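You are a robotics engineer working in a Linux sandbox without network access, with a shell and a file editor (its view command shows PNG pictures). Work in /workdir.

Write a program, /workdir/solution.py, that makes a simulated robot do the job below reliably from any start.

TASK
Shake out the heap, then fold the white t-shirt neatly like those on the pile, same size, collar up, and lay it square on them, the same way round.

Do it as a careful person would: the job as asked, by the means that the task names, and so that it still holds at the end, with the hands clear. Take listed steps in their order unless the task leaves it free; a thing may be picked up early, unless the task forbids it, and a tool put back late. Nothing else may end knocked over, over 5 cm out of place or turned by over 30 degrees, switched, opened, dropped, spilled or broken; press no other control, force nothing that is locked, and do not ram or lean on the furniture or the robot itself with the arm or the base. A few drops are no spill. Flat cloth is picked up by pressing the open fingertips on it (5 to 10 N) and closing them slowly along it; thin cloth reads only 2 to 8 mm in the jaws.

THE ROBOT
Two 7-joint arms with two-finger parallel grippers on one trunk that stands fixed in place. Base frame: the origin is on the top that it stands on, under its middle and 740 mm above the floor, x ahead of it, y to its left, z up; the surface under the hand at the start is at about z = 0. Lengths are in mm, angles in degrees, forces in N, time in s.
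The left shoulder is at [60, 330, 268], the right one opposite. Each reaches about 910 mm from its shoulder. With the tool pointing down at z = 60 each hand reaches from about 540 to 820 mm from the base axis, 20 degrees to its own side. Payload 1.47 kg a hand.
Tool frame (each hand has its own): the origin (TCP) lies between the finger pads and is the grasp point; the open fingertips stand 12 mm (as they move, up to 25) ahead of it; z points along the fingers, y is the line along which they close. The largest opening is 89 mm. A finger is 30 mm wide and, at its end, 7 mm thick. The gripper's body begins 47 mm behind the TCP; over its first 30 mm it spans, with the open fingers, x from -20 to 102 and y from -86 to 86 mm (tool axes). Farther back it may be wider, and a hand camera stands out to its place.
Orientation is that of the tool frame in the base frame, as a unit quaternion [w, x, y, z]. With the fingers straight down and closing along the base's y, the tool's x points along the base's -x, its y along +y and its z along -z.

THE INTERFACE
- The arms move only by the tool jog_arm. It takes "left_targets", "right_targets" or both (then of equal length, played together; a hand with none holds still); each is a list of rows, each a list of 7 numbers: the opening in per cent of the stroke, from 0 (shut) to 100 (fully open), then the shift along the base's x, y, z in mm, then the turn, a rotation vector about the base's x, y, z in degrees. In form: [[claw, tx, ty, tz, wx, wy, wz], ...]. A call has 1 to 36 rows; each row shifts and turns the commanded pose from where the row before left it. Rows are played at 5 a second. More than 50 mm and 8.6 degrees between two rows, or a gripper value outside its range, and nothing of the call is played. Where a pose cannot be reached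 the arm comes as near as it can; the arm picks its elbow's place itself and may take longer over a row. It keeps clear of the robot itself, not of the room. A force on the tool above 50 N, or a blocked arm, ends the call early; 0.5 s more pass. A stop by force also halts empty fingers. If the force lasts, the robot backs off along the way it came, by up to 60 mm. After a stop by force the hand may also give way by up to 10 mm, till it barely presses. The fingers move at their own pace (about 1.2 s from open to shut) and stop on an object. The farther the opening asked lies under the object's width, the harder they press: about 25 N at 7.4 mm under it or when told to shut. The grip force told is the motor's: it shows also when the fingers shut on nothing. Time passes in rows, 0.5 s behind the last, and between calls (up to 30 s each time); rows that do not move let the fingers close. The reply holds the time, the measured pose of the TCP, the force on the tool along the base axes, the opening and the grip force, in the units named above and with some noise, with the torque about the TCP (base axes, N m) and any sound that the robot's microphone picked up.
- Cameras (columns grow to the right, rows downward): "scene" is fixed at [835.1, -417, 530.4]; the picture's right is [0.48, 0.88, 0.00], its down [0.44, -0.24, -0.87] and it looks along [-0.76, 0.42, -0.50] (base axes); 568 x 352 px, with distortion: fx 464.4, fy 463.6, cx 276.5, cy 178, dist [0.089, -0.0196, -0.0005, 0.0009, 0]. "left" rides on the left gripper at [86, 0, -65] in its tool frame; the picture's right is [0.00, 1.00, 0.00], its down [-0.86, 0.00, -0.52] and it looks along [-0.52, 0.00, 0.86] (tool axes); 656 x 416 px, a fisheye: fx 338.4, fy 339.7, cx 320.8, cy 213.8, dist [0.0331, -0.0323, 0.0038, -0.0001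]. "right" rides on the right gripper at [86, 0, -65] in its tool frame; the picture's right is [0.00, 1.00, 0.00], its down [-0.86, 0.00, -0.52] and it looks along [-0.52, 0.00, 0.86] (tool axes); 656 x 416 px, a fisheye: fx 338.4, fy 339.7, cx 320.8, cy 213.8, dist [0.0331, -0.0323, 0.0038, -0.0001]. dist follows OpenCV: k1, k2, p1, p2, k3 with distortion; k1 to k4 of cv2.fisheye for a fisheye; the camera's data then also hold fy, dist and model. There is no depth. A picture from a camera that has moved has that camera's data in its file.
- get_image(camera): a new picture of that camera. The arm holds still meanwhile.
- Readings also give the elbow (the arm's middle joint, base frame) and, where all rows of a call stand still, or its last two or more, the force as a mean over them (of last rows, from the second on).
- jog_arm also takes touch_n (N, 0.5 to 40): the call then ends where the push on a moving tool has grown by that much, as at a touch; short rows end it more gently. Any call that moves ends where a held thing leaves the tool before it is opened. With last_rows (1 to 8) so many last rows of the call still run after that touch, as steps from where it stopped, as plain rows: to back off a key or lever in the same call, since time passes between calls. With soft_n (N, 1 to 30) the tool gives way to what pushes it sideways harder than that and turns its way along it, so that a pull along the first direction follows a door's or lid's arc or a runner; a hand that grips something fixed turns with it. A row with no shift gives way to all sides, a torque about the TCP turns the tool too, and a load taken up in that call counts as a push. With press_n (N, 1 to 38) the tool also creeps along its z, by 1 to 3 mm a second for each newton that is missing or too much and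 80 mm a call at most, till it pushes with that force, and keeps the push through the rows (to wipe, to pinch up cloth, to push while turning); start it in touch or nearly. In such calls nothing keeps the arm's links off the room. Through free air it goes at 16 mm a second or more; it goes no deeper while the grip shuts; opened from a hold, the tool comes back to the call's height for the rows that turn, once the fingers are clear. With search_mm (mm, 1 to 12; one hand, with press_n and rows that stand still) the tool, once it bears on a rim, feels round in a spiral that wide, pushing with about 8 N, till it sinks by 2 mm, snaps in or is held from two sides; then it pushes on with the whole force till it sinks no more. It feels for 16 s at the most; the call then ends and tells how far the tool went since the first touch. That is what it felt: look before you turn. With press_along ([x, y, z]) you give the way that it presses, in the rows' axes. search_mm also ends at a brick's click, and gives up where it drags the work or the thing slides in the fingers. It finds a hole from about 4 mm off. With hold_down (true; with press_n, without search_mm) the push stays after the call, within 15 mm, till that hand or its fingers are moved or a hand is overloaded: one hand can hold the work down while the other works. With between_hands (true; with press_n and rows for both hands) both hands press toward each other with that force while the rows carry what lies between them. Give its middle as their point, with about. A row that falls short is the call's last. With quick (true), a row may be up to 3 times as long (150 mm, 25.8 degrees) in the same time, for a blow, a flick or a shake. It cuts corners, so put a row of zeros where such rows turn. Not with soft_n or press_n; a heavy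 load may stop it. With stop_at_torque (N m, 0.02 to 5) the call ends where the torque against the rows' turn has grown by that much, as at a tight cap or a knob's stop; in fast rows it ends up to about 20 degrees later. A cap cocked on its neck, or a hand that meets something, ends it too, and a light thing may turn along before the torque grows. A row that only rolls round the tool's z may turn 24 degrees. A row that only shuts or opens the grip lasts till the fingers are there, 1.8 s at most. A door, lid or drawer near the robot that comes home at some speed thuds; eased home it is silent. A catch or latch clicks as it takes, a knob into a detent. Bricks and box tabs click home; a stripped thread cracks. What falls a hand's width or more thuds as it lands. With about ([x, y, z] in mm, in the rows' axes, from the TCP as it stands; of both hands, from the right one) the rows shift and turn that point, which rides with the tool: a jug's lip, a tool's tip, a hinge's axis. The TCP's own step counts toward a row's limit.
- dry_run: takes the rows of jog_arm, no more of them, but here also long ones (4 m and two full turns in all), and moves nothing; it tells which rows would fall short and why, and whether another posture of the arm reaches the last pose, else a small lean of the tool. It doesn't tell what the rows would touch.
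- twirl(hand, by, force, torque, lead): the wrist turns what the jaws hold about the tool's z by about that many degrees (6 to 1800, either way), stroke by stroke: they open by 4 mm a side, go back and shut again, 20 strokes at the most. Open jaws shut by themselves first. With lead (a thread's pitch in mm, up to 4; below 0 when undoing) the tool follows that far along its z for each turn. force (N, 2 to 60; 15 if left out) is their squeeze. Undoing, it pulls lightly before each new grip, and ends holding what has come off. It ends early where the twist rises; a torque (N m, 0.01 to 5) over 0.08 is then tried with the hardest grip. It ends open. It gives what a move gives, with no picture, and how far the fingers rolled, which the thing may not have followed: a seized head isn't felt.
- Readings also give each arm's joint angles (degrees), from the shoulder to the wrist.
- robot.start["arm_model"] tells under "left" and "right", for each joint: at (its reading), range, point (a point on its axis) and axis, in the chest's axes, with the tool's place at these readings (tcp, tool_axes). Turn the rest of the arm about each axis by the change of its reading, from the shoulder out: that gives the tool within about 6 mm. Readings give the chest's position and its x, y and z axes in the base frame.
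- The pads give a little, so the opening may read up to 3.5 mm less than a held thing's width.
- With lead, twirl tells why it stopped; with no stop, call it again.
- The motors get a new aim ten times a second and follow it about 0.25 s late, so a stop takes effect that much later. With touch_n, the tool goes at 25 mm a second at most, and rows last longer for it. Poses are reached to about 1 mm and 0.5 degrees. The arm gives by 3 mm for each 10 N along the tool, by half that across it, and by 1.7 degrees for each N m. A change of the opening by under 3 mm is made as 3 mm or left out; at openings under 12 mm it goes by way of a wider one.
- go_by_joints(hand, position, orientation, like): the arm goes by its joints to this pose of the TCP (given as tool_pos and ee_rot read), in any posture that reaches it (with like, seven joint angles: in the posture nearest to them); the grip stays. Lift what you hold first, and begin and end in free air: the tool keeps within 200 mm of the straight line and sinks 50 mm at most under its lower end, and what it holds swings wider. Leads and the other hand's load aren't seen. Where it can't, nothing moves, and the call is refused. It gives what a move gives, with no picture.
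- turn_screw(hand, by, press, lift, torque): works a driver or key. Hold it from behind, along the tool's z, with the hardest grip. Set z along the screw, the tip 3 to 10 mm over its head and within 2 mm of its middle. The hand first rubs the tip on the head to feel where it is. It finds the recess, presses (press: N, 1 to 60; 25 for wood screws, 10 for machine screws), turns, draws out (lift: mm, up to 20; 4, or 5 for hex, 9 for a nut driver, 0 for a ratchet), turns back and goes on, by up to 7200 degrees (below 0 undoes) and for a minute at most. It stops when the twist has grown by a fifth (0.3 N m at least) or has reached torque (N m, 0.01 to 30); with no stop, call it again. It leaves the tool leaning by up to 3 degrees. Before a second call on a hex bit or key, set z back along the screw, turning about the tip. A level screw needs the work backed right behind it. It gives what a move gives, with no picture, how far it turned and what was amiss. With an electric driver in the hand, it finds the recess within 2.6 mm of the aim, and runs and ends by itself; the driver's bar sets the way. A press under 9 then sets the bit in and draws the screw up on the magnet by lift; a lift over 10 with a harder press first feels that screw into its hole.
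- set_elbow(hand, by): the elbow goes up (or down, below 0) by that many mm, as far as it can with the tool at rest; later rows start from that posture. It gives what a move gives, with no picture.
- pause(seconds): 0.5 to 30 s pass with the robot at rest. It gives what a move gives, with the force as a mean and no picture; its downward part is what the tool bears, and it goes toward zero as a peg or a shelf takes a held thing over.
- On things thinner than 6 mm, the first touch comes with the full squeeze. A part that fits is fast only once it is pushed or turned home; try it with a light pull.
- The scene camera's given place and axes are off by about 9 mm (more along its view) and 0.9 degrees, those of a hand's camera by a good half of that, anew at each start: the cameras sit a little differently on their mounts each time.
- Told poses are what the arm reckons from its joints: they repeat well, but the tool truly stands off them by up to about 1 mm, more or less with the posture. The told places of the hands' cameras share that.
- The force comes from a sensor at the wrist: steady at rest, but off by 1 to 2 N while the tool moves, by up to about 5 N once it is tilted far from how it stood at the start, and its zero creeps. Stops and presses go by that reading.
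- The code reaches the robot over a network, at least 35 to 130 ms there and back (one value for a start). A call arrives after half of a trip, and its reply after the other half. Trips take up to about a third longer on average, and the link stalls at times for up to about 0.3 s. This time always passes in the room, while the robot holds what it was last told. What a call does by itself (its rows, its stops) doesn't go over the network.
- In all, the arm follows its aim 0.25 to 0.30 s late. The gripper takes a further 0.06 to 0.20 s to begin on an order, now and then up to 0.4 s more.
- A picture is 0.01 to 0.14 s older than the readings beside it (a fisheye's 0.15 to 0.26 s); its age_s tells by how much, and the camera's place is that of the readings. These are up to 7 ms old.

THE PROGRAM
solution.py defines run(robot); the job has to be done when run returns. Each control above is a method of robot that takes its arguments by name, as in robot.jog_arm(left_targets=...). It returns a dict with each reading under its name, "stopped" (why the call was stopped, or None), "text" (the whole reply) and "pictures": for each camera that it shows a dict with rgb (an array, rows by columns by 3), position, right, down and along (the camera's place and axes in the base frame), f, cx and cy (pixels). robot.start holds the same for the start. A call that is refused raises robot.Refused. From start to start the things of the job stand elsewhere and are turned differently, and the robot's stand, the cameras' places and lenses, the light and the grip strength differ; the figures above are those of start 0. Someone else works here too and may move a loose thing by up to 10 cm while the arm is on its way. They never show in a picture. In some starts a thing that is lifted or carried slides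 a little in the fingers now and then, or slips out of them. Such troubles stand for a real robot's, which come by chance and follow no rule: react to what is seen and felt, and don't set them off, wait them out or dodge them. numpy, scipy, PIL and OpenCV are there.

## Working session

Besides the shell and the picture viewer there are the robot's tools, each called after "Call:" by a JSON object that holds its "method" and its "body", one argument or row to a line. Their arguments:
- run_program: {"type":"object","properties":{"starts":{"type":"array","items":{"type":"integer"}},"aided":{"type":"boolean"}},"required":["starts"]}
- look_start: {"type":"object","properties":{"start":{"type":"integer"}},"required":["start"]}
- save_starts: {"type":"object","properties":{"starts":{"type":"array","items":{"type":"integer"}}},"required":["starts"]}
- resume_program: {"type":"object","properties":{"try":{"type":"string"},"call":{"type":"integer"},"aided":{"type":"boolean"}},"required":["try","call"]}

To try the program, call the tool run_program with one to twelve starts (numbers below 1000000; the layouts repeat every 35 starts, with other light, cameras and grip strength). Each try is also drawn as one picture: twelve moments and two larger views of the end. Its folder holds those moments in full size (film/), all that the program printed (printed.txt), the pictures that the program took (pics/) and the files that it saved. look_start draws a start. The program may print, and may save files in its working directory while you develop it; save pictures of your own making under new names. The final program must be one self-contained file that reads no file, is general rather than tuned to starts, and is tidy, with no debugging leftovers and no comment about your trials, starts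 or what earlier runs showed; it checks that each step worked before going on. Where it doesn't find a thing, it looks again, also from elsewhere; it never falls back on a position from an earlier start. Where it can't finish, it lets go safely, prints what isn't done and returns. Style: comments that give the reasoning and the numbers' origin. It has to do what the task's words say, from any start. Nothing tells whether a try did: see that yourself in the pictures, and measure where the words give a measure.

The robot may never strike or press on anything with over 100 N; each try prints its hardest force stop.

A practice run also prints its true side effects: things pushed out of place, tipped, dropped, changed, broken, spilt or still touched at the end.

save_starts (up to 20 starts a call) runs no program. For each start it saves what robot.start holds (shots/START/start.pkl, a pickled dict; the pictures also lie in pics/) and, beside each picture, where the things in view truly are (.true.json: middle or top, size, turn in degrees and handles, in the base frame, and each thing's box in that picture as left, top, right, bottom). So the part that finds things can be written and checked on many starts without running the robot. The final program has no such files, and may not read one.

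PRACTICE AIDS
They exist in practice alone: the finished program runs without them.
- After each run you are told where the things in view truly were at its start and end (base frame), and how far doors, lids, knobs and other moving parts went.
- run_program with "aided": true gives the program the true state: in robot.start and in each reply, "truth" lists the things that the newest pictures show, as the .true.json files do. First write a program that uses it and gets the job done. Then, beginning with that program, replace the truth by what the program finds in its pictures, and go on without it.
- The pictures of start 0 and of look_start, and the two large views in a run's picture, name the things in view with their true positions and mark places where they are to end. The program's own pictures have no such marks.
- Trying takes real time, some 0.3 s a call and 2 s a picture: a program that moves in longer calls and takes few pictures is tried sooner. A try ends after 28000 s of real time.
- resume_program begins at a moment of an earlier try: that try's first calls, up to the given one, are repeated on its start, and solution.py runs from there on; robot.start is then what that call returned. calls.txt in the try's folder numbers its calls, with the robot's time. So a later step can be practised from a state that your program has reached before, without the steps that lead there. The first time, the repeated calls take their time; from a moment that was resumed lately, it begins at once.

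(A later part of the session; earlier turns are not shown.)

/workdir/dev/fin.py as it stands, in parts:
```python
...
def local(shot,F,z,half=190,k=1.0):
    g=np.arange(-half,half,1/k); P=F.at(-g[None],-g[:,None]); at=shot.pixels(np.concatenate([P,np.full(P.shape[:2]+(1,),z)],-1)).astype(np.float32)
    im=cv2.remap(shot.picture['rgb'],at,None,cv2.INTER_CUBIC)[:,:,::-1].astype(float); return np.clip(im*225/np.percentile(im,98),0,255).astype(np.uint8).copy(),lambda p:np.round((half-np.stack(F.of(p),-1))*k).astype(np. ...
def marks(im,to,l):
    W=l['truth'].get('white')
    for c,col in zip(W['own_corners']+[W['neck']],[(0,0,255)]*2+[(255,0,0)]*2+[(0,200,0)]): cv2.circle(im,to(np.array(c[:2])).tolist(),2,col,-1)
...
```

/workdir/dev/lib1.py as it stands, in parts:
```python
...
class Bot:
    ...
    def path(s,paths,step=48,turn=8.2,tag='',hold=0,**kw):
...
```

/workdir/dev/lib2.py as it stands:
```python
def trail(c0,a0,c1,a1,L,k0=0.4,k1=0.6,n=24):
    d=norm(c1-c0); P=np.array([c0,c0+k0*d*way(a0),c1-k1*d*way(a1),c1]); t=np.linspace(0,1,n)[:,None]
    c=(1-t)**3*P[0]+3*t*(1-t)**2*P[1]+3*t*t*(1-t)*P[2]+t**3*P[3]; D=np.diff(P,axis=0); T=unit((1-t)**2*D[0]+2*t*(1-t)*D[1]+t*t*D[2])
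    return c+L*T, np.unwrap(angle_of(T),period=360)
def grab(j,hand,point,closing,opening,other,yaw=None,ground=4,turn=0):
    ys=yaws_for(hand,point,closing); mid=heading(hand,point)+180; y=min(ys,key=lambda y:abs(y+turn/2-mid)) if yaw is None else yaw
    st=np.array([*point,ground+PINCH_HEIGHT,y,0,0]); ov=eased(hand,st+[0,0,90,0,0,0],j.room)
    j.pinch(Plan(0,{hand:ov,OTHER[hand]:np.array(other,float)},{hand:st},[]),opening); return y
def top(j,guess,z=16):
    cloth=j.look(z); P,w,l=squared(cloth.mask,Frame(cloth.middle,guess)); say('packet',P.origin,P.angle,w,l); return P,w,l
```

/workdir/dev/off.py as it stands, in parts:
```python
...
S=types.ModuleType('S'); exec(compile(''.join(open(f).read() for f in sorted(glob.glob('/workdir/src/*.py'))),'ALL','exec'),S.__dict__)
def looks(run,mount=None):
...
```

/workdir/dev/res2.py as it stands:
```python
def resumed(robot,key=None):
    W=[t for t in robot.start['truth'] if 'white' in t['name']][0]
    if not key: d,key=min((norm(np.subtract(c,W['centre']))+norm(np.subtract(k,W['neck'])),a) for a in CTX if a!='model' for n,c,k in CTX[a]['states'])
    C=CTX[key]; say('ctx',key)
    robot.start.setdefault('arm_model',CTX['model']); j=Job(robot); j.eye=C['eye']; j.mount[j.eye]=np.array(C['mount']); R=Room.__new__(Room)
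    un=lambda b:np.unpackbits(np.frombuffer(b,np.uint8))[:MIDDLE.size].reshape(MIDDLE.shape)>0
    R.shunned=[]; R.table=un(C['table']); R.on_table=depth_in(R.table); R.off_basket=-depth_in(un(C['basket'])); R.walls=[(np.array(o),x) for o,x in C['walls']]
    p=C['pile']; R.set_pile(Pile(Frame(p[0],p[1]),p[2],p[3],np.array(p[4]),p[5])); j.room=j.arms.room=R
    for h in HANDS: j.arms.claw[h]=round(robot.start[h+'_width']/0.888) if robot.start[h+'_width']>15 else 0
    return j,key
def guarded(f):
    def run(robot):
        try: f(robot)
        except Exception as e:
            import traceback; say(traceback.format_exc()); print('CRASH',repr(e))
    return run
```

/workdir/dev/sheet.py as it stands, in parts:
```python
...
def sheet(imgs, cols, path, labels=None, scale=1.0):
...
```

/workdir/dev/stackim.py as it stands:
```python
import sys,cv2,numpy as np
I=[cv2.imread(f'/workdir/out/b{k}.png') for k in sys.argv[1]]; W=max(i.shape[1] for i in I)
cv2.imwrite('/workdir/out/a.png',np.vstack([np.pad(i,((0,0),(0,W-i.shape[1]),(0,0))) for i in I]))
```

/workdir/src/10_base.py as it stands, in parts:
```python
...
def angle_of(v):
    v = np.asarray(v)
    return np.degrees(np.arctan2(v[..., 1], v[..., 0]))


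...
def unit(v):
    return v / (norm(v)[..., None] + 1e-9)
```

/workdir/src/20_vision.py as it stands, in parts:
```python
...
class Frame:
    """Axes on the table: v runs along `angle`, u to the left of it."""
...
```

View /workdir/out/a.png

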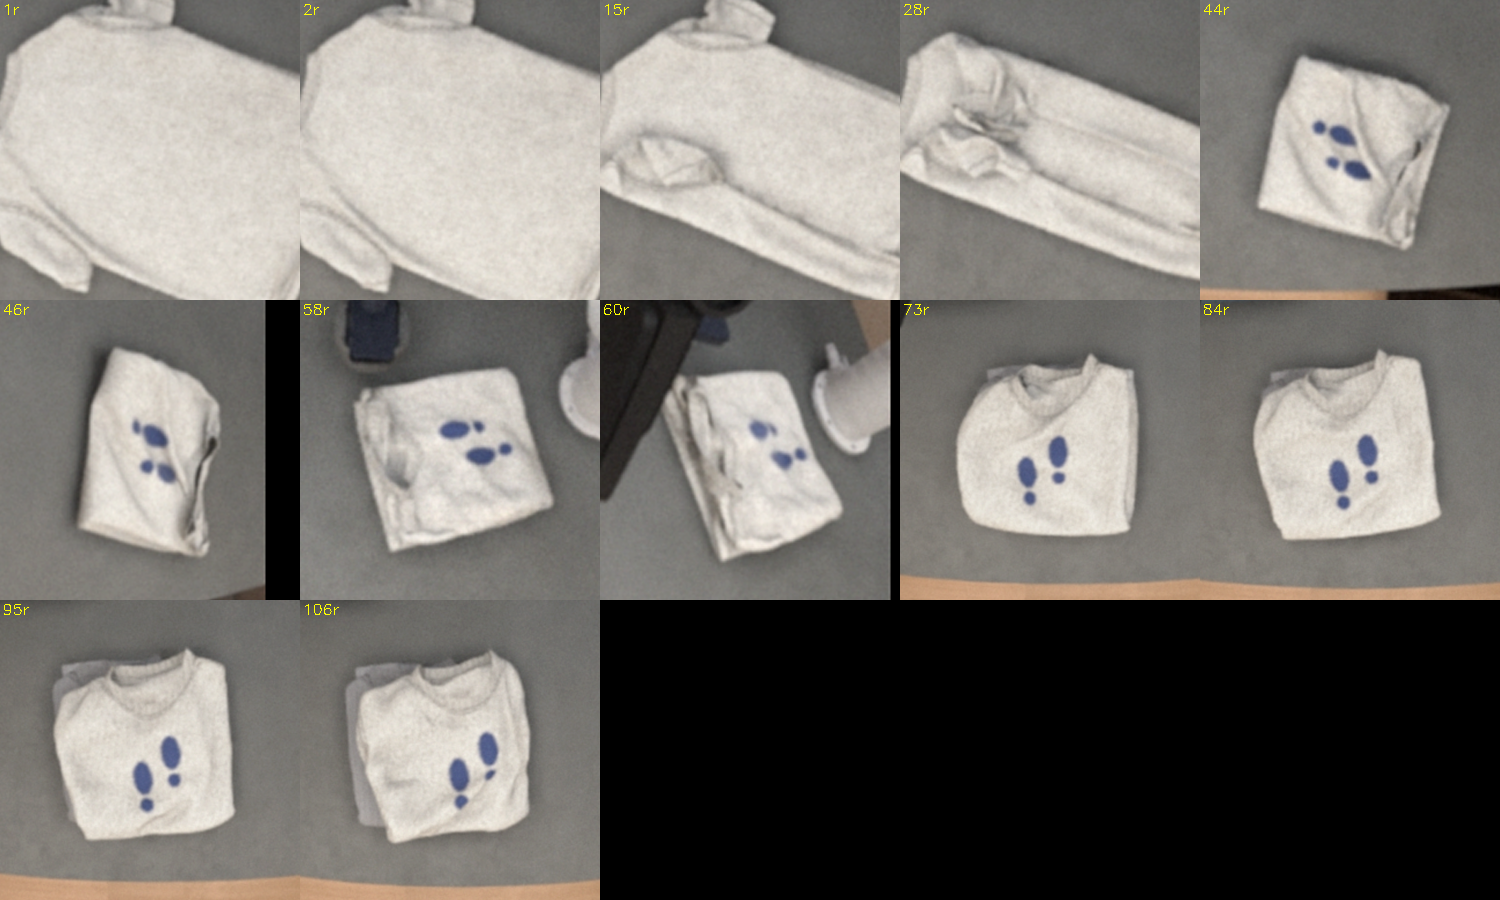

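```bash
cd /workdir && export OMP_NUM_THREADS=1 OPENBLAS_NUM_THREADS=1; python3 dev/pics.py 024 right,scene 260 >/dev/null; cp out/a.png out/b1.png; python3 - <<'E'
import sys; sys.path.insert(0,'dev')
from fin import *
ims=[]
for run,ns in (('runs/024_start11',None),('runs/038_start11',(28,44,58))):
    L=[l for l in looks(run) if 'shot' in l]
    for l in ([L[0],L[-1]] if not ns else [l for l in L if l['n'] in ns]):
        W=l['truth']['white']; c=np.array(W['centre'][:2]); n=np.array(W['neck'][:2]); F=S.Frame(n-100*S.unit(n-c),S.angle_of(n-c)); im,to=local(l['shot'],F,14,156,1); marks(im,to,l); ims.append(im); print(l['n'],W['neck'],W['top_z'])
sheet(ims,5,'out/b2.png')
E
python3 dev/stackim.py 12; grep -A12 "^strip" runs/038_start11/log.txt | grep "^[0-9]" | cut -c1-150 | tail -7;  grep "^[0-9]" runs/024_start11/log.txt | grep -v pic | cut -c1-150 | tail -11 | head -8; sed -n 125,128p runs/038_start11/calls.txt | cut -c1-120
```

```text
1 [309.0, -242.0, 2.0] 46.0
23 [470.0, 246.0, 2.0] 44.0
28 [308.0, -244.0, 2.0] 40.0
44 [453.0, 162.0, 38.0] 56.0
58 [165.0, 5.0, 30.0] 52.0
33 [151] t=273 pinch<turn_over L[234,-190,30,161,13,-5] w54.3 F[-1,2,6] e0 R[391,-235,28,161,-13,5] w54.3 F[0,1,7] e2 
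34 [183] t=278 pinch<turn_over L[235,-191,32,161,14,-5] w3.9 F[0,2,7] e0 R[392,-235,31,161,-13,5] w5.7 F[1,1,7] e2 
35 [201] t=282 carry<turn_over L[353,161,113,161,8,-19] w3.3 F[-1,0,0] e95 R[504,102,112,161,-15,-6] w5.7 F[0,0,0] e11 
36 [208] t=284 go_by_joints<reset_elbows L[352,161,113,161,8,-19] w3.3 F[-1,0,0] e13 R[504,102,112,161,-15,-6] w5.7 F[0,0,0] e11 
37 [215] t=285 carry<turn_over L[374,223,42,161,7,-23] w3.3 F[-1,0,1] e13 R[524,162,44,161,-4,3] w5.7 F[0,0,2] e14 
38 [222] t=287 let_go<turn_over L[374,223,42,161,7,-23] w31.2 F[-1,0,0] e13 R[524,162,43,161,-4,3] w30.9 F[0,0,0] e14 
39 [228] t=288 let_go<turn_over L[380,242,137,161,6,-23] w31.2 F[-1,0,0] e48 R[531,181,138,161,0,7] w30.9 F[0,0,0] e13 
7 [124] t=270 pinch L[229,-184,30,162,13,-4] w3.6 F[0,2,7] e1 R[413,-236,29,162,0,0] w5.7 F[1,2,6] e1 
9 [134] t=272 carry L[256,-98,163,162,13,-4] w3.6 F[0,0,0] e2 R[436,-155,160,162,0,0] w5.7 F[0,0,0] e3 
11 [142] t=274 carry L[299,30,212,162,12,-10] w3.6 F[-1,0,0] e22 R[480,-30,207,162,-2,-6] w5.7 F[0,0,0] e12 
13 [149] t=275 carry L[341,157,145,162,9,-18] w3.6 F[-1,0,0] e105 R[522,94,143,161,-4,-13] w5.7 F[0,1,0] e16 
14 [156] t=277 go_by_joints<reset_elbows L[342,157,145,162,9,-18] w3.6 F[-1,0,0] e13 R[521,94,142,162,-4,-13] w5.7 F[0,0,0] e16 
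15 [167] t=279 carry L[369,242,47,162,7,-23] w3.6 F[0,0,0] e32 R[548,177,47,162,10,-2] w5.7 F[0,0,1] e18 
17 [174] t=281 let_go L[369,242,48,162,7,-24] w31.5 F[-1,0,0] e33 R[548,177,47,162,10,-2] w31.5 F[0,0,0] e18 
18 [178] t=282 let_go L[375,262,142,162,7,-23] w31.5 F[-1,0,0] e71 R[553,195,140,162,14,3] w31.5 F[0,0,0] e16 
125 259.5 s go_by_joints
126 261.2 s jog_arm
127 261.3 s get_image
128 264.9 s go_by_joints
```

View /workdir/out/a.png

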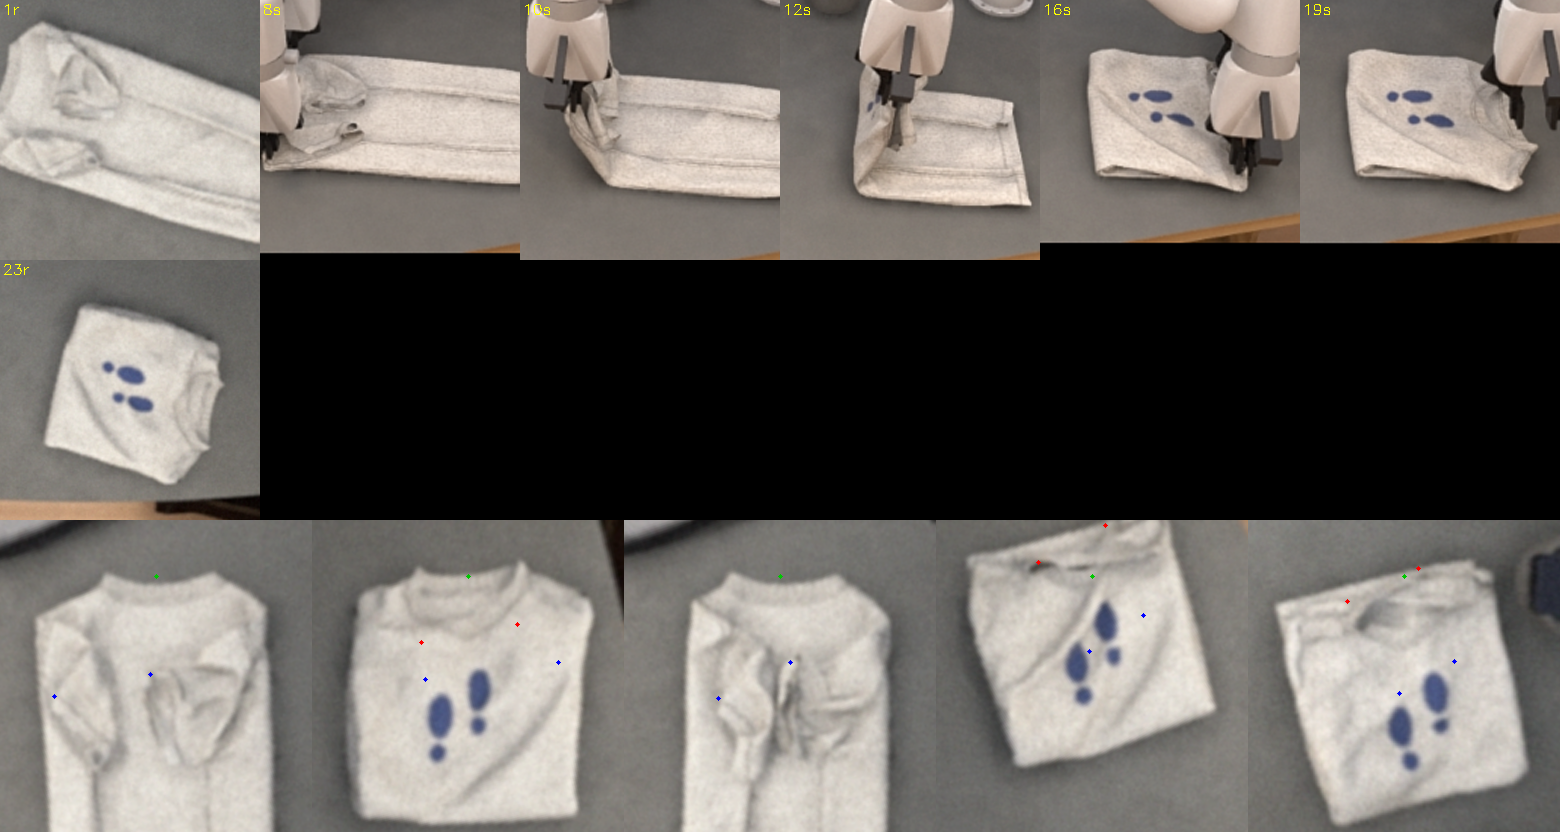

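```bash
cd /workdir && ls && wc -l src/*.py && ls dev && cat dev/var.sh dev/mk.sh
```

```text
__pycache__
dev
old
out
pics
runs
shots
solution.py
src
start0
   49 src/10_base.py
  147 src/20_vision.py
  211 src/30_room.py
  178 src/35_cloth.py
  208 src/40_model.py
  478 src/45_plans.py
  150 src/50_arms.py
  432 src/70_job.py
   23 src/80_run.py
 1876 total
cam.py
ctx.py
ctxdata.py
design.py
e1.py
e10.py
e11.py
e12.py
e13.py
e14.py
e15.py
e16.py
e17.py
e18.py
e19.py
e2.py
e20.py
e21.py
e22.py
e23.py
e24.py
e25.py
e26.py
e27.py
e28.py
e29.py
e3.py
e4.py
e5.py
e6.py
fake.py
feas.py
feas2.py
fin.py
flaps.py
flat.py
ids.py
kin.py
lib0.py
lib1.py
lib2.py
logp.py
mk.sh
off.py
ov.py
pics.py
post.sh
res.py
res2.py
rooms.py
row.py
sheet.py
stackim.py
t1.py
t2.py
t3.py
t4.py
t5.py
t6.py
t7.py
t8.py
tk.py
tow.py
var.py
var.sh
vis1.py
#!/bin/sh
# dev/var.sh eNN "A=1;B=2"
cd /workdir; echo "$2" > dev/var.py; dev/mk.sh dev/ctxdata.py dev/res2.py dev/lib2.py dev/var.py dev/$1.py
#!/bin/sh
cd /workdir; cat src/*.py dev/logp.py "$@" > solution.py; python3 -m py_compile solution.py
```

```bash
cd /workdir && cat src/00*.py src/10*.py
```

```text
from collections import namedtuple
from contextlib import suppress
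from functools import cache
from heapq import heappop, heappush
from itertools import accumulate, islice, product, takewhile

import cv2
import numpy as np
from scipy import ndimage as ndi
from scipy.optimize import least_squares
from scipy.spatial.transform import Rotation

HANDS = ("left", "right")
OTHER = {"left": "right", "right": "left"}


class Trouble(Exception):
    """A step did not work; the shirt may be in any state and has to be looked at again."""


class Missed(Trouble):
    """A pinch took nothing, so the shirt still lies as it did."""


class GiveUp(Exception):
    """The job cannot be finished."""


def way(angle):
    """Unit vector on the table for an angle in degrees."""
    a = np.radians(angle)
    return np.stack([np.cos(a), np.sin(a)], -1)


def angle_of(v):
    v = np.asarray(v)
    return np.degrees(np.arctan2(v[..., 1], v[..., 0]))


def wrap(angle, period=360):
    return (angle + period / 2) % period - period / 2


def norm(v):
    return np.linalg.norm(v, axis=-1)


def unit(v):
    return v / (norm(v)[..., None] + 1e-9)cat: 'src/00*.py': No such file or directory
```

```bash
cd /workdir && cat src/20*.py src/30*.py
```

```text
# ---------------------------------------------------------------- pictures, as maps of the table
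CELL = 2.0          # mm; about one pixel of a hand camera from the viewing height
GRID = np.stack(np.meshgrid(np.arange(-320, 1000, CELL), np.arange(-900, 900, CELL), indexing="ij"), -1)
# The table right in front of the robot, where its colour is sampled.
MIDDLE = (np.abs(GRID[..., 0] - 330) < 220) & (np.abs(GRID[..., 1]) < 380)


def sample(layer, points):
    """A map's values at points on the table."""
    at = (np.asarray(points, float) - GRID[0, 0]) / CELL
    values = ndi.map_coordinates(layer, at.reshape(-1, 2).T, output=float, order=1, mode="nearest")
    return values.reshape(at.shape[:-1])


def painted(polygon):
    """The map that is true inside a polygon."""
    layer = np.zeros(GRID.shape[:2], np.uint8)
    corners = (np.asarray(polygon) - GRID[0, 0])[:, ::-1] / CELL
    return cv2.fillPoly(layer, [np.round(16 * corners).astype(np.int32)], 1, shift=4) > 0


def depth_in(mask):
    """Signed distance (mm) from a mask's edge, positive inside."""
    inside, outside = (cv2.distanceTransform(m.astype(np.uint8), cv2.DIST_L2, 5) for m in (mask, ~mask))
    return CELL * (inside - outside - 0.5 * np.sign(inside - outside))


def opened(mask, radius):
    """The mask without what is narrower than a disc of this radius (mm)."""
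    size = 2 * int(radius / CELL) + 1
    disc = cv2.getStructuringElement(cv2.MORPH_ELLIPSE, (size, size))
    return cv2.morphologyEx(mask.astype(np.uint8), cv2.MORPH_OPEN, disc) > 0


def patches(mask, least=0.0):
    """The connected parts of at least this area (mm²), the largest first."""
    count, labels, stats, _ = cv2.connectedComponentsWithStats(mask.astype(np.uint8))
    areas = stats[1:, cv2.CC_STAT_AREA] * CELL ** 2
    return [labels == k + 1 for k in np.argsort(-areas) if areas[k] >= least]


def outline(mask):
    """Points along the outer edge of a mask."""
    edges = cv2.findContours(mask.astype(np.uint8), cv2.RETR_EXTERNAL, cv2.CHAIN_APPROX_NONE)[0]
    return max(edges, key=len)[:, 0, ::-1] * CELL + GRID[0, 0]


def hull(points):
    return cv2.convexHull(np.asarray(points, np.float32))[:, 0].astype(float)


class Frame:
    """Axes on the table: v runs along `angle`, u to the left of it."""

    def __init__(self, origin, angle):
        self.origin, self.angle = np.asarray(origin, float), float(angle)
        self.along, self.side = way(angle), way(angle + 90)

    def at(self, u, v):
        u, v = np.broadcast_arrays(u, v)
        return self.origin + u[..., None] * self.side + v[..., None] * self.along

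    def of(self, points):
        offset = np.asarray(points) - self.origin
        return offset @ self.side, offset @ self.along


class Shot:
    """A hand camera's picture. `mount` corrects the camera's told place (mm) and axes (degrees)."""

    def __init__(self, picture, poses, hand, mount):
        self.picture, self.poses, self.hand = picture, poses, hand
        self.told_axes = np.array([picture["right"], picture["down"], picture["along"]], float)
        self.place, self.axes = self.camera(mount)
        self.clear = self.unhidden(poses)

    def camera(self, mount):
        turn = Rotation.from_rotvec(mount[3:], degrees=True).as_matrix()
        return self.picture["position"] + mount[:3] @ self.told_axes, turn @ self.told_axes

    def remounted(self, mount):
        return Shot(self.picture, self.poses, self.hand, mount)

    def pixels(self, points):
        """OpenCV's fisheye model."""
        p, k = self.picture, self.picture["dist"]
        local = (points - self.place) @ self.axes.T
        off_axis = norm(local[..., :2]) + 1e-9
        t = np.minimum(np.arctan2(off_axis, local[..., 2]), 1.3)
        bent = t * np.polyval([k[3], k[2], k[1], k[0], 1], t * t)
        return local[..., :2] * (bent / off_axis)[..., None] * [p["f"], p["fy"]] + [p["cx"], p["cy"]]

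    def unhidden(self, poses):
        """The pixels that show neither the lens's rim nor the robot, which is as white as the shirt."""
        p = self.picture
        rows, columns = np.indices(p["rgb"].shape[:2])
        clear = (np.hypot(columns - p["cx"], rows - p["cy"]) < p["f"]).astype(np.uint8)
        balls = [([0, 0, z], MAST_RADIUS) for z in range(0, 400, 30)]
        for hand in HANDS:
            balls += [([*SHOULDER[hand][:2], z], 64 + z / 10) for z in range(0, 300, 30)]
            pose = poses[hand][None]
            arm = list(zip(arm_balls(hand, pose, *elbow_up(hand, pose)[:2])[0], BALL_RADII + 6))
            balls += arm[:5] if hand == self.hand else arm
        tool = rotation(poses[self.hand])
        balls += [(poses[self.hand][:3] + tool.apply([0, side * (50 + 0.1 * back), 4 - back]), 17)
                  for side in (-1, 1) for back in range(0, 50, 8)]      # the open fingers
        for centre, radius in balls:
            centre = np.asarray(centre, float)
            if unit(centre - self.place) @ self.axes[2] > 0.3:
                size = p["f"] * np.arcsin(min(1, radius / norm(centre - self.place)))
                cv2.circle(clear, self.pixels(centre).astype(int).tolist(), int(1.1 * size), 0, -1)
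        return clear

    def from_above(self, height):
        """Log colour of the plane at this height, and where that plane is in view."""
        points = np.concatenate([GRID, np.full(GRID.shape[:2] + (1,), height)], -1)
        at = self.pixels(points).astype(np.float32)
        colour = cv2.remap(self.picture["rgb"], at, None, cv2.INTER_CUBIC).astype(np.float32)
        seen = cv2.remap(self.clear, at, None, cv2.INTER_NEAREST) > 0
        return np.log(cv2.GaussianBlur(colour, (0, 0), 0.7) + 4), seen


class Map:
    """A shot seen from above, its colours taken relative to the bare table's.

    That cancels exposure, colour cast and the fall of the light, which differ between cameras."""

    def __init__(self, shot, height, table=MIDDLE):
        self.shot, self.height = shot, height
        colour, self.seen = shot.from_above(height)
        x, y = (GRID[..., 0] - 350) / 400, GRID[..., 1] / 500
        terms = np.stack([np.ones_like(x), x, y, x * x, x * y, y * y], -1)
        used = (table & self.seen)[::4, ::4]
        known, values = terms[::4, ::4][used], colour[::4, ::4][used]
        # The table is darker than the shirts, so the fit starts from the darker samples.
        level, tint = values.mean(1), values[:, 0] - values[:, 2]
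        low, high = np.percentile(level, [8, 45])
        bare = (level > low) & (level < high) & (np.abs(tint - np.median(tint)) < 0.1)
        for tolerance, order in ((0.2, 1), (0.15, 3), (0.12, 3), (0.1, 6), (0.09, 6), (0.08, 6)):
            fit = np.linalg.lstsq(known[bare, :order], values[bare], rcond=None)[0]
            bare = (np.abs(values - known[:, :order] @ fit) < tolerance).all(1)
        relative = colour - terms @ fit
        self.light = relative.min(-1)                       # table 0, grey shirt 0.3, white shirt 0.6
        self.warmth = relative[..., 0] - relative[..., 2]   # print -0.6, basket -0.45, wall 0.2, floor 0.43
        self.blue = self.seen & (self.warmth < -0.3)


# ---------------------------------------------------------------- the table and what stands on it
PILE_TOP = 40.0     # two folded shirts; the cameras' fit and a touch before laying refine it


def table_outline(shots):
    """The table is the even, colourless ground; wall and floor are both warmer in tint."""
    found = np.zeros_like(MIDDLE)
    for shot in shots:
        table = MIDDLE
        for _ in range(2):      # the second pass takes the table's colour from all of it
            view = Map(shot, 0, table)
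            even = np.abs(cv2.GaussianBlur(view.warmth, (0, 0), 2)) < 0.085
            parts = patches(opened(view.seen & even & (np.abs(view.light) < 0.3), 14))
            if not parts:
                raise Trouble("the table is not to be seen")
            table = max(parts, key=lambda part: (part & MIDDLE).sum())
        found |= table
    return cv2.approxPolyDP(hull(GRID[found]).astype(np.float32), 8, True)[:, 0].astype(float)


class Pile:
    """The top shirt of the pile: its frame lies at its middle, with v toward the collar."""

    def __init__(self, frame, width, length, ink, light):
        self.frame, self.width, self.length, self.ink, self.light = frame, width, length, ink, light
        self.hand = min(HANDS, key=lambda hand: norm(frame.origin - SHOULDER[hand][:2]))

    def corners(self, margin=0.0):
        return self.frame.at(np.array([-1, 1, 1, -1]) * (self.width / 2 + margin),
                             np.array([-1, -1, 1, 1]) * (self.length / 2 + margin))


def print_dots(shot, near):
    """Middles of the dots of the pile's print, which is expected about `near`."""
    colour, seen = shot.from_above(PILE_TOP)
    area = norm(GRID - near) < 85
    if seen[area].mean() < 0.6:
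        return np.zeros((0, 2))
    blueness = colour[..., 2] - colour[..., 0]
    blueness -= np.median(blueness[area & seen])
    dots = []
    for dot in patches((blueness > 0.22) & area & seen, 30):
        wider = ndi.binary_dilation(dot, iterations=2)
        if (area & seen)[wider].all():          # a dot that is cut off has no true middle
            weight = np.maximum(blueness - 0.1, 0) * wider
            dots.append(np.tensordot(weight, GRID, 2) / weight.sum())
    return np.reshape(dots, (-1, 2))


def find_pile(view, table):
    """An evenly grey rectangle with a blue print; the print lies toward the folded end."""
    inked = ndi.binary_dilation(view.blue, iterations=3)
    for dot in patches(view.blue & table, 200):
        if dot.sum() * CELL ** 2 > 2500:        # that is the basket
            continue
        around = (norm(GRID - GRID[dot].mean(0)) < 60) & view.seen & ~inked
        if around.sum() < 1000:
            continue
        low, level, high = np.percentile(view.light[around], [20, 50, 80])
        if level < 0.12 or high - low > 0.15:   # bare table, or the folds of the heap
            continue
        cloth = view.seen & (view.light > level / 2) & (view.light < level + 0.2)
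        cloth = ndi.binary_closing(cloth | (inked & (norm(GRID - GRID[dot].mean(0)) < 70)), iterations=3)
        for top in patches(opened(ndi.binary_fill_holes(cloth), 14), 30000):
            _, sides, turn = cv2.minAreaRect(outline(top).astype(np.float32))
            if not (top & dot).any() or top.sum() * CELL ** 2 < 0.85 * sides[0] * sides[1]:
                continue
            middle, ink = GRID[top].mean(0), GRID[top & view.blue].mean(0)
            to_collar = angle_of(middle - ink)
            frame, width, length = squared(top, Frame(middle, to_collar + wrap(turn - to_collar, 90)))
            if max(width, length) < 330:
                return Pile(frame, width, length, ink, level)
    return None


def pile_under(view, white, pile):
    """The pile's frame where the white shirt covers most of it: the nearest to the known one
    that takes in all the grey that shows, and nothing of the table."""
    near = view.seen & (depth_in(white) < -6) & (norm(GRID - pile.frame.origin) < 300)
    grey = GRID[opened(near & (np.abs(view.light - pile.light) < 0.09) & (view.warmth < 0.12), 4)]
    bare = GRID[opened(near & (view.light < pile.light / 3), 4)]

    def moved(values):
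        return Frame(pile.frame.origin + values[:2], pile.frame.angle + values[2])

    def misfit(values):
        out = [np.maximum(np.abs(u) - pile.width / 2, np.abs(v) - pile.length / 2)
               for u, v in map(moved(values).of, (grey, bare))]
        return np.concatenate([np.maximum(out[0] - 3, 0), np.maximum(-out[1] - 3, 0), values * [1, 1, 3]])

    return moved(least_squares(misfit, np.zeros(3), loss="soft_l1", f_scale=5).x)


def extent(mask, frame, stations, across=True):
    """Where the mask begins and ends, along u at these v (or along v at these u)."""
    run = np.arange(-600, 600.0)
    grid = (run[None], np.asarray(stations, float)[:, None])
    inside = sample(mask, frame.at(*(grid if across else grid[::-1]))) > 0.5
    met = np.where(inside.any(1), 0, np.nan)
    return met + run[inside.argmax(1)], met + run[::-1][inside[:, ::-1].argmax(1)]


def squared(mask, frame, reach=70):
    """Centres a frame on a roughly rectangular mask and turns it to its long sides."""
    stations = np.arange(-reach, reach + 1, 5.0)
    for _ in range(2):
        middle = np.mean(extent(mask, frame, stations), 0)
        met = np.isfinite(middle)
        slope, shift = np.polyfit(stations[met], middle[met], 1)
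        start, end = (np.nanmedian(k) for k in extent(mask, frame, stations, across=False))
        frame = Frame(frame.at(shift, (start + end) / 2), frame.angle + np.degrees(np.arctan(slope)))
    left, right = extent(mask, frame, stations)
    return frame, np.nanmedian(right - left), end - start


def camera_mount(sightings):
    """Fits a hand camera's true place to its sightings of the print's dots, [(shot, dots)].

    The told place is off by some 5 mm and 0.5 degrees, which makes 12 mm on the table. With
    the true one, the dots come out at the same points from wherever they are seen. Gives None
    if they don't, as when the pile was moved meanwhile."""
    first = sightings[0][1]
    start = np.column_stack([first, np.full(len(first), PILE_TOP)])
    rays = []
    for shot, dots in sightings:
        shifted = dots - dots.mean(0) + first.mean(0)
        matched = dots[norm(first[:, None] - shifted).argmin(1)]
        rays.append(unit((np.column_stack([matched, start[:, 2]]) - shot.place) @ shot.axes.T))

    def misfit(values):
        mount, rise, shifts = values[:6], values[6], values[7:].reshape(-1, 2)
        points = start + np.column_stack([shifts, np.full(len(start), rise)])
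        errors = [mount / [4, 4, 9, 0.5, 0.5, 0.5], [rise / 10]]
        for (shot, _), ray in zip(sightings, rays):
            place, axes = shot.camera(mount)
            errors.append((unit((points - place) @ axes.T) - ray).ravel() / 0.002)  # 0.7 pixels
        return np.concatenate(errors)

    fit = least_squares(misfit, np.zeros(7 + first.size))
    FITS.append(fit)
    return fit.x[:6] if np.abs(fit.fun[7:]).max() < 4 else None


FITS = []


class Room:
    """The table, the walls at its edges, the basket and the pile."""

    def __init__(self, shots):
        corners = table_outline(shots)
        self.table = painted(corners)
        self.on_table = depth_in(self.table)
        views = [Map(shot, 0, self.table) for shot in shots]
        self.walls = [wall for a, b in zip(corners, np.roll(corners, -1, 0))
                      for wall in self.wall_at(a, b, corners.mean(0), views)]
        # Nothing is known of the room behind the table, so that is shunned like a wall.
        self.walls.append((way(180), max(-corners[:, 0].min(), 115)))       # 115: the robot's own feet
        # The basket's rim is displaced outward in these maps, so its patch covers all of it.
        basket = np.zeros_like(self.table)
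        for view in views:
            for patch in patches(opened(view.blue & (self.on_table > -40), 10), 5000):
                basket |= painted(hull(GRID[patch]))
        self.off_basket = -depth_in(basket) if basket.any() else np.full(basket.shape, 999.0)
        self.off_pile = np.full(basket.shape, 999.0)
        self.pile = self.off_tall = self.free = self.airy = self.workable = None
        self.shunned = []       # poses at which a move or a pinch has failed

    @staticmethod
    def wall_at(a, b, middle, views):
        """A wall at a long edge of the table shows as a light, slightly warm strip beyond it.

        The floor is much warmer (0.38 and up), and what lies below the table is darker."""
        outward = way(angle_of(b - a) + 90)
        outward *= np.sign((a - middle) @ outward)
        if norm(b - a) < 250 or max(SHOULDER[hand][:2] @ outward for hand in HANDS) > a @ outward - 160:
            return []           # the arms could not work with a wall that near
        beyond = np.linspace(a, b, 40)[:, None] + np.arange(20, 90, 10)[:, None] * outward
        seen, warmth, light = np.array([[sample(layer, beyond) for layer in (view.seen, view.warmth, view.light)]
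                                        for view in views]).swapaxes(0, 1)
        shown = (seen > 0.5) & (warmth > 0.1)       # not so where the arms or the basket hide the edge
        if shown.any(0).mean() < 0.35 or np.median(warmth[shown]) > 0.34 or np.median(light[shown]) < -0.08:
            return []
        return [(outward, a @ outward - 10)]        # switches stand out from it

    def set_pile(self, pile):
        """Notes the pile, and with it how much room there is (mm) at each point of the table."""
        self.pile = pile
        self.off_pile = -depth_in(painted(pile.corners(8)))
        reach = [norm(GRID - SHOULDER[hand][:2]) for hand in HANDS]
        self.off_tall = np.minimum.reduce([reach[0] - 65, reach[1] - 65, norm(GRID) - MAST_RADIUS,
                                           self.gap(GRID, 0 * reach[0])])
        # Where cloth may lie: a little of it may reach past an open edge.
        self.free = np.minimum.reduce([self.on_table + 45, self.off_pile, self.off_tall])
        # Where it may hang: over the table, in case it slips out.
        self.airy = np.minimum(self.on_table + 30, self.off_tall)
        # Where it can be pinched: an upright hand needs 70 mm round it, 100 mm next to a
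        # shoulder, and reaches 715 mm.
        nearer = np.minimum(*reach)
        self.workable = np.minimum.reduce([self.on_table - 5, self.off_pile - 15, self.off_tall - 70,
                                           nearer - 165, 715 - nearer, GRID[..., 0] - 60])

    def gap(self, flat, height):
        """Distance of points from the walls and the basket (100 mm high)."""
        basket = np.hypot(np.maximum(sample(self.off_basket, flat), 0), np.maximum(height - 100, 0))
        return np.minimum.reduce([basket] + [offset - flat @ outward for outward, offset in self.walls])

    def over_pile(self, flat, height):
        return np.hypot(np.maximum(sample(self.off_pile, flat), 0), np.maximum(height - PILE_TOP, 0))
```

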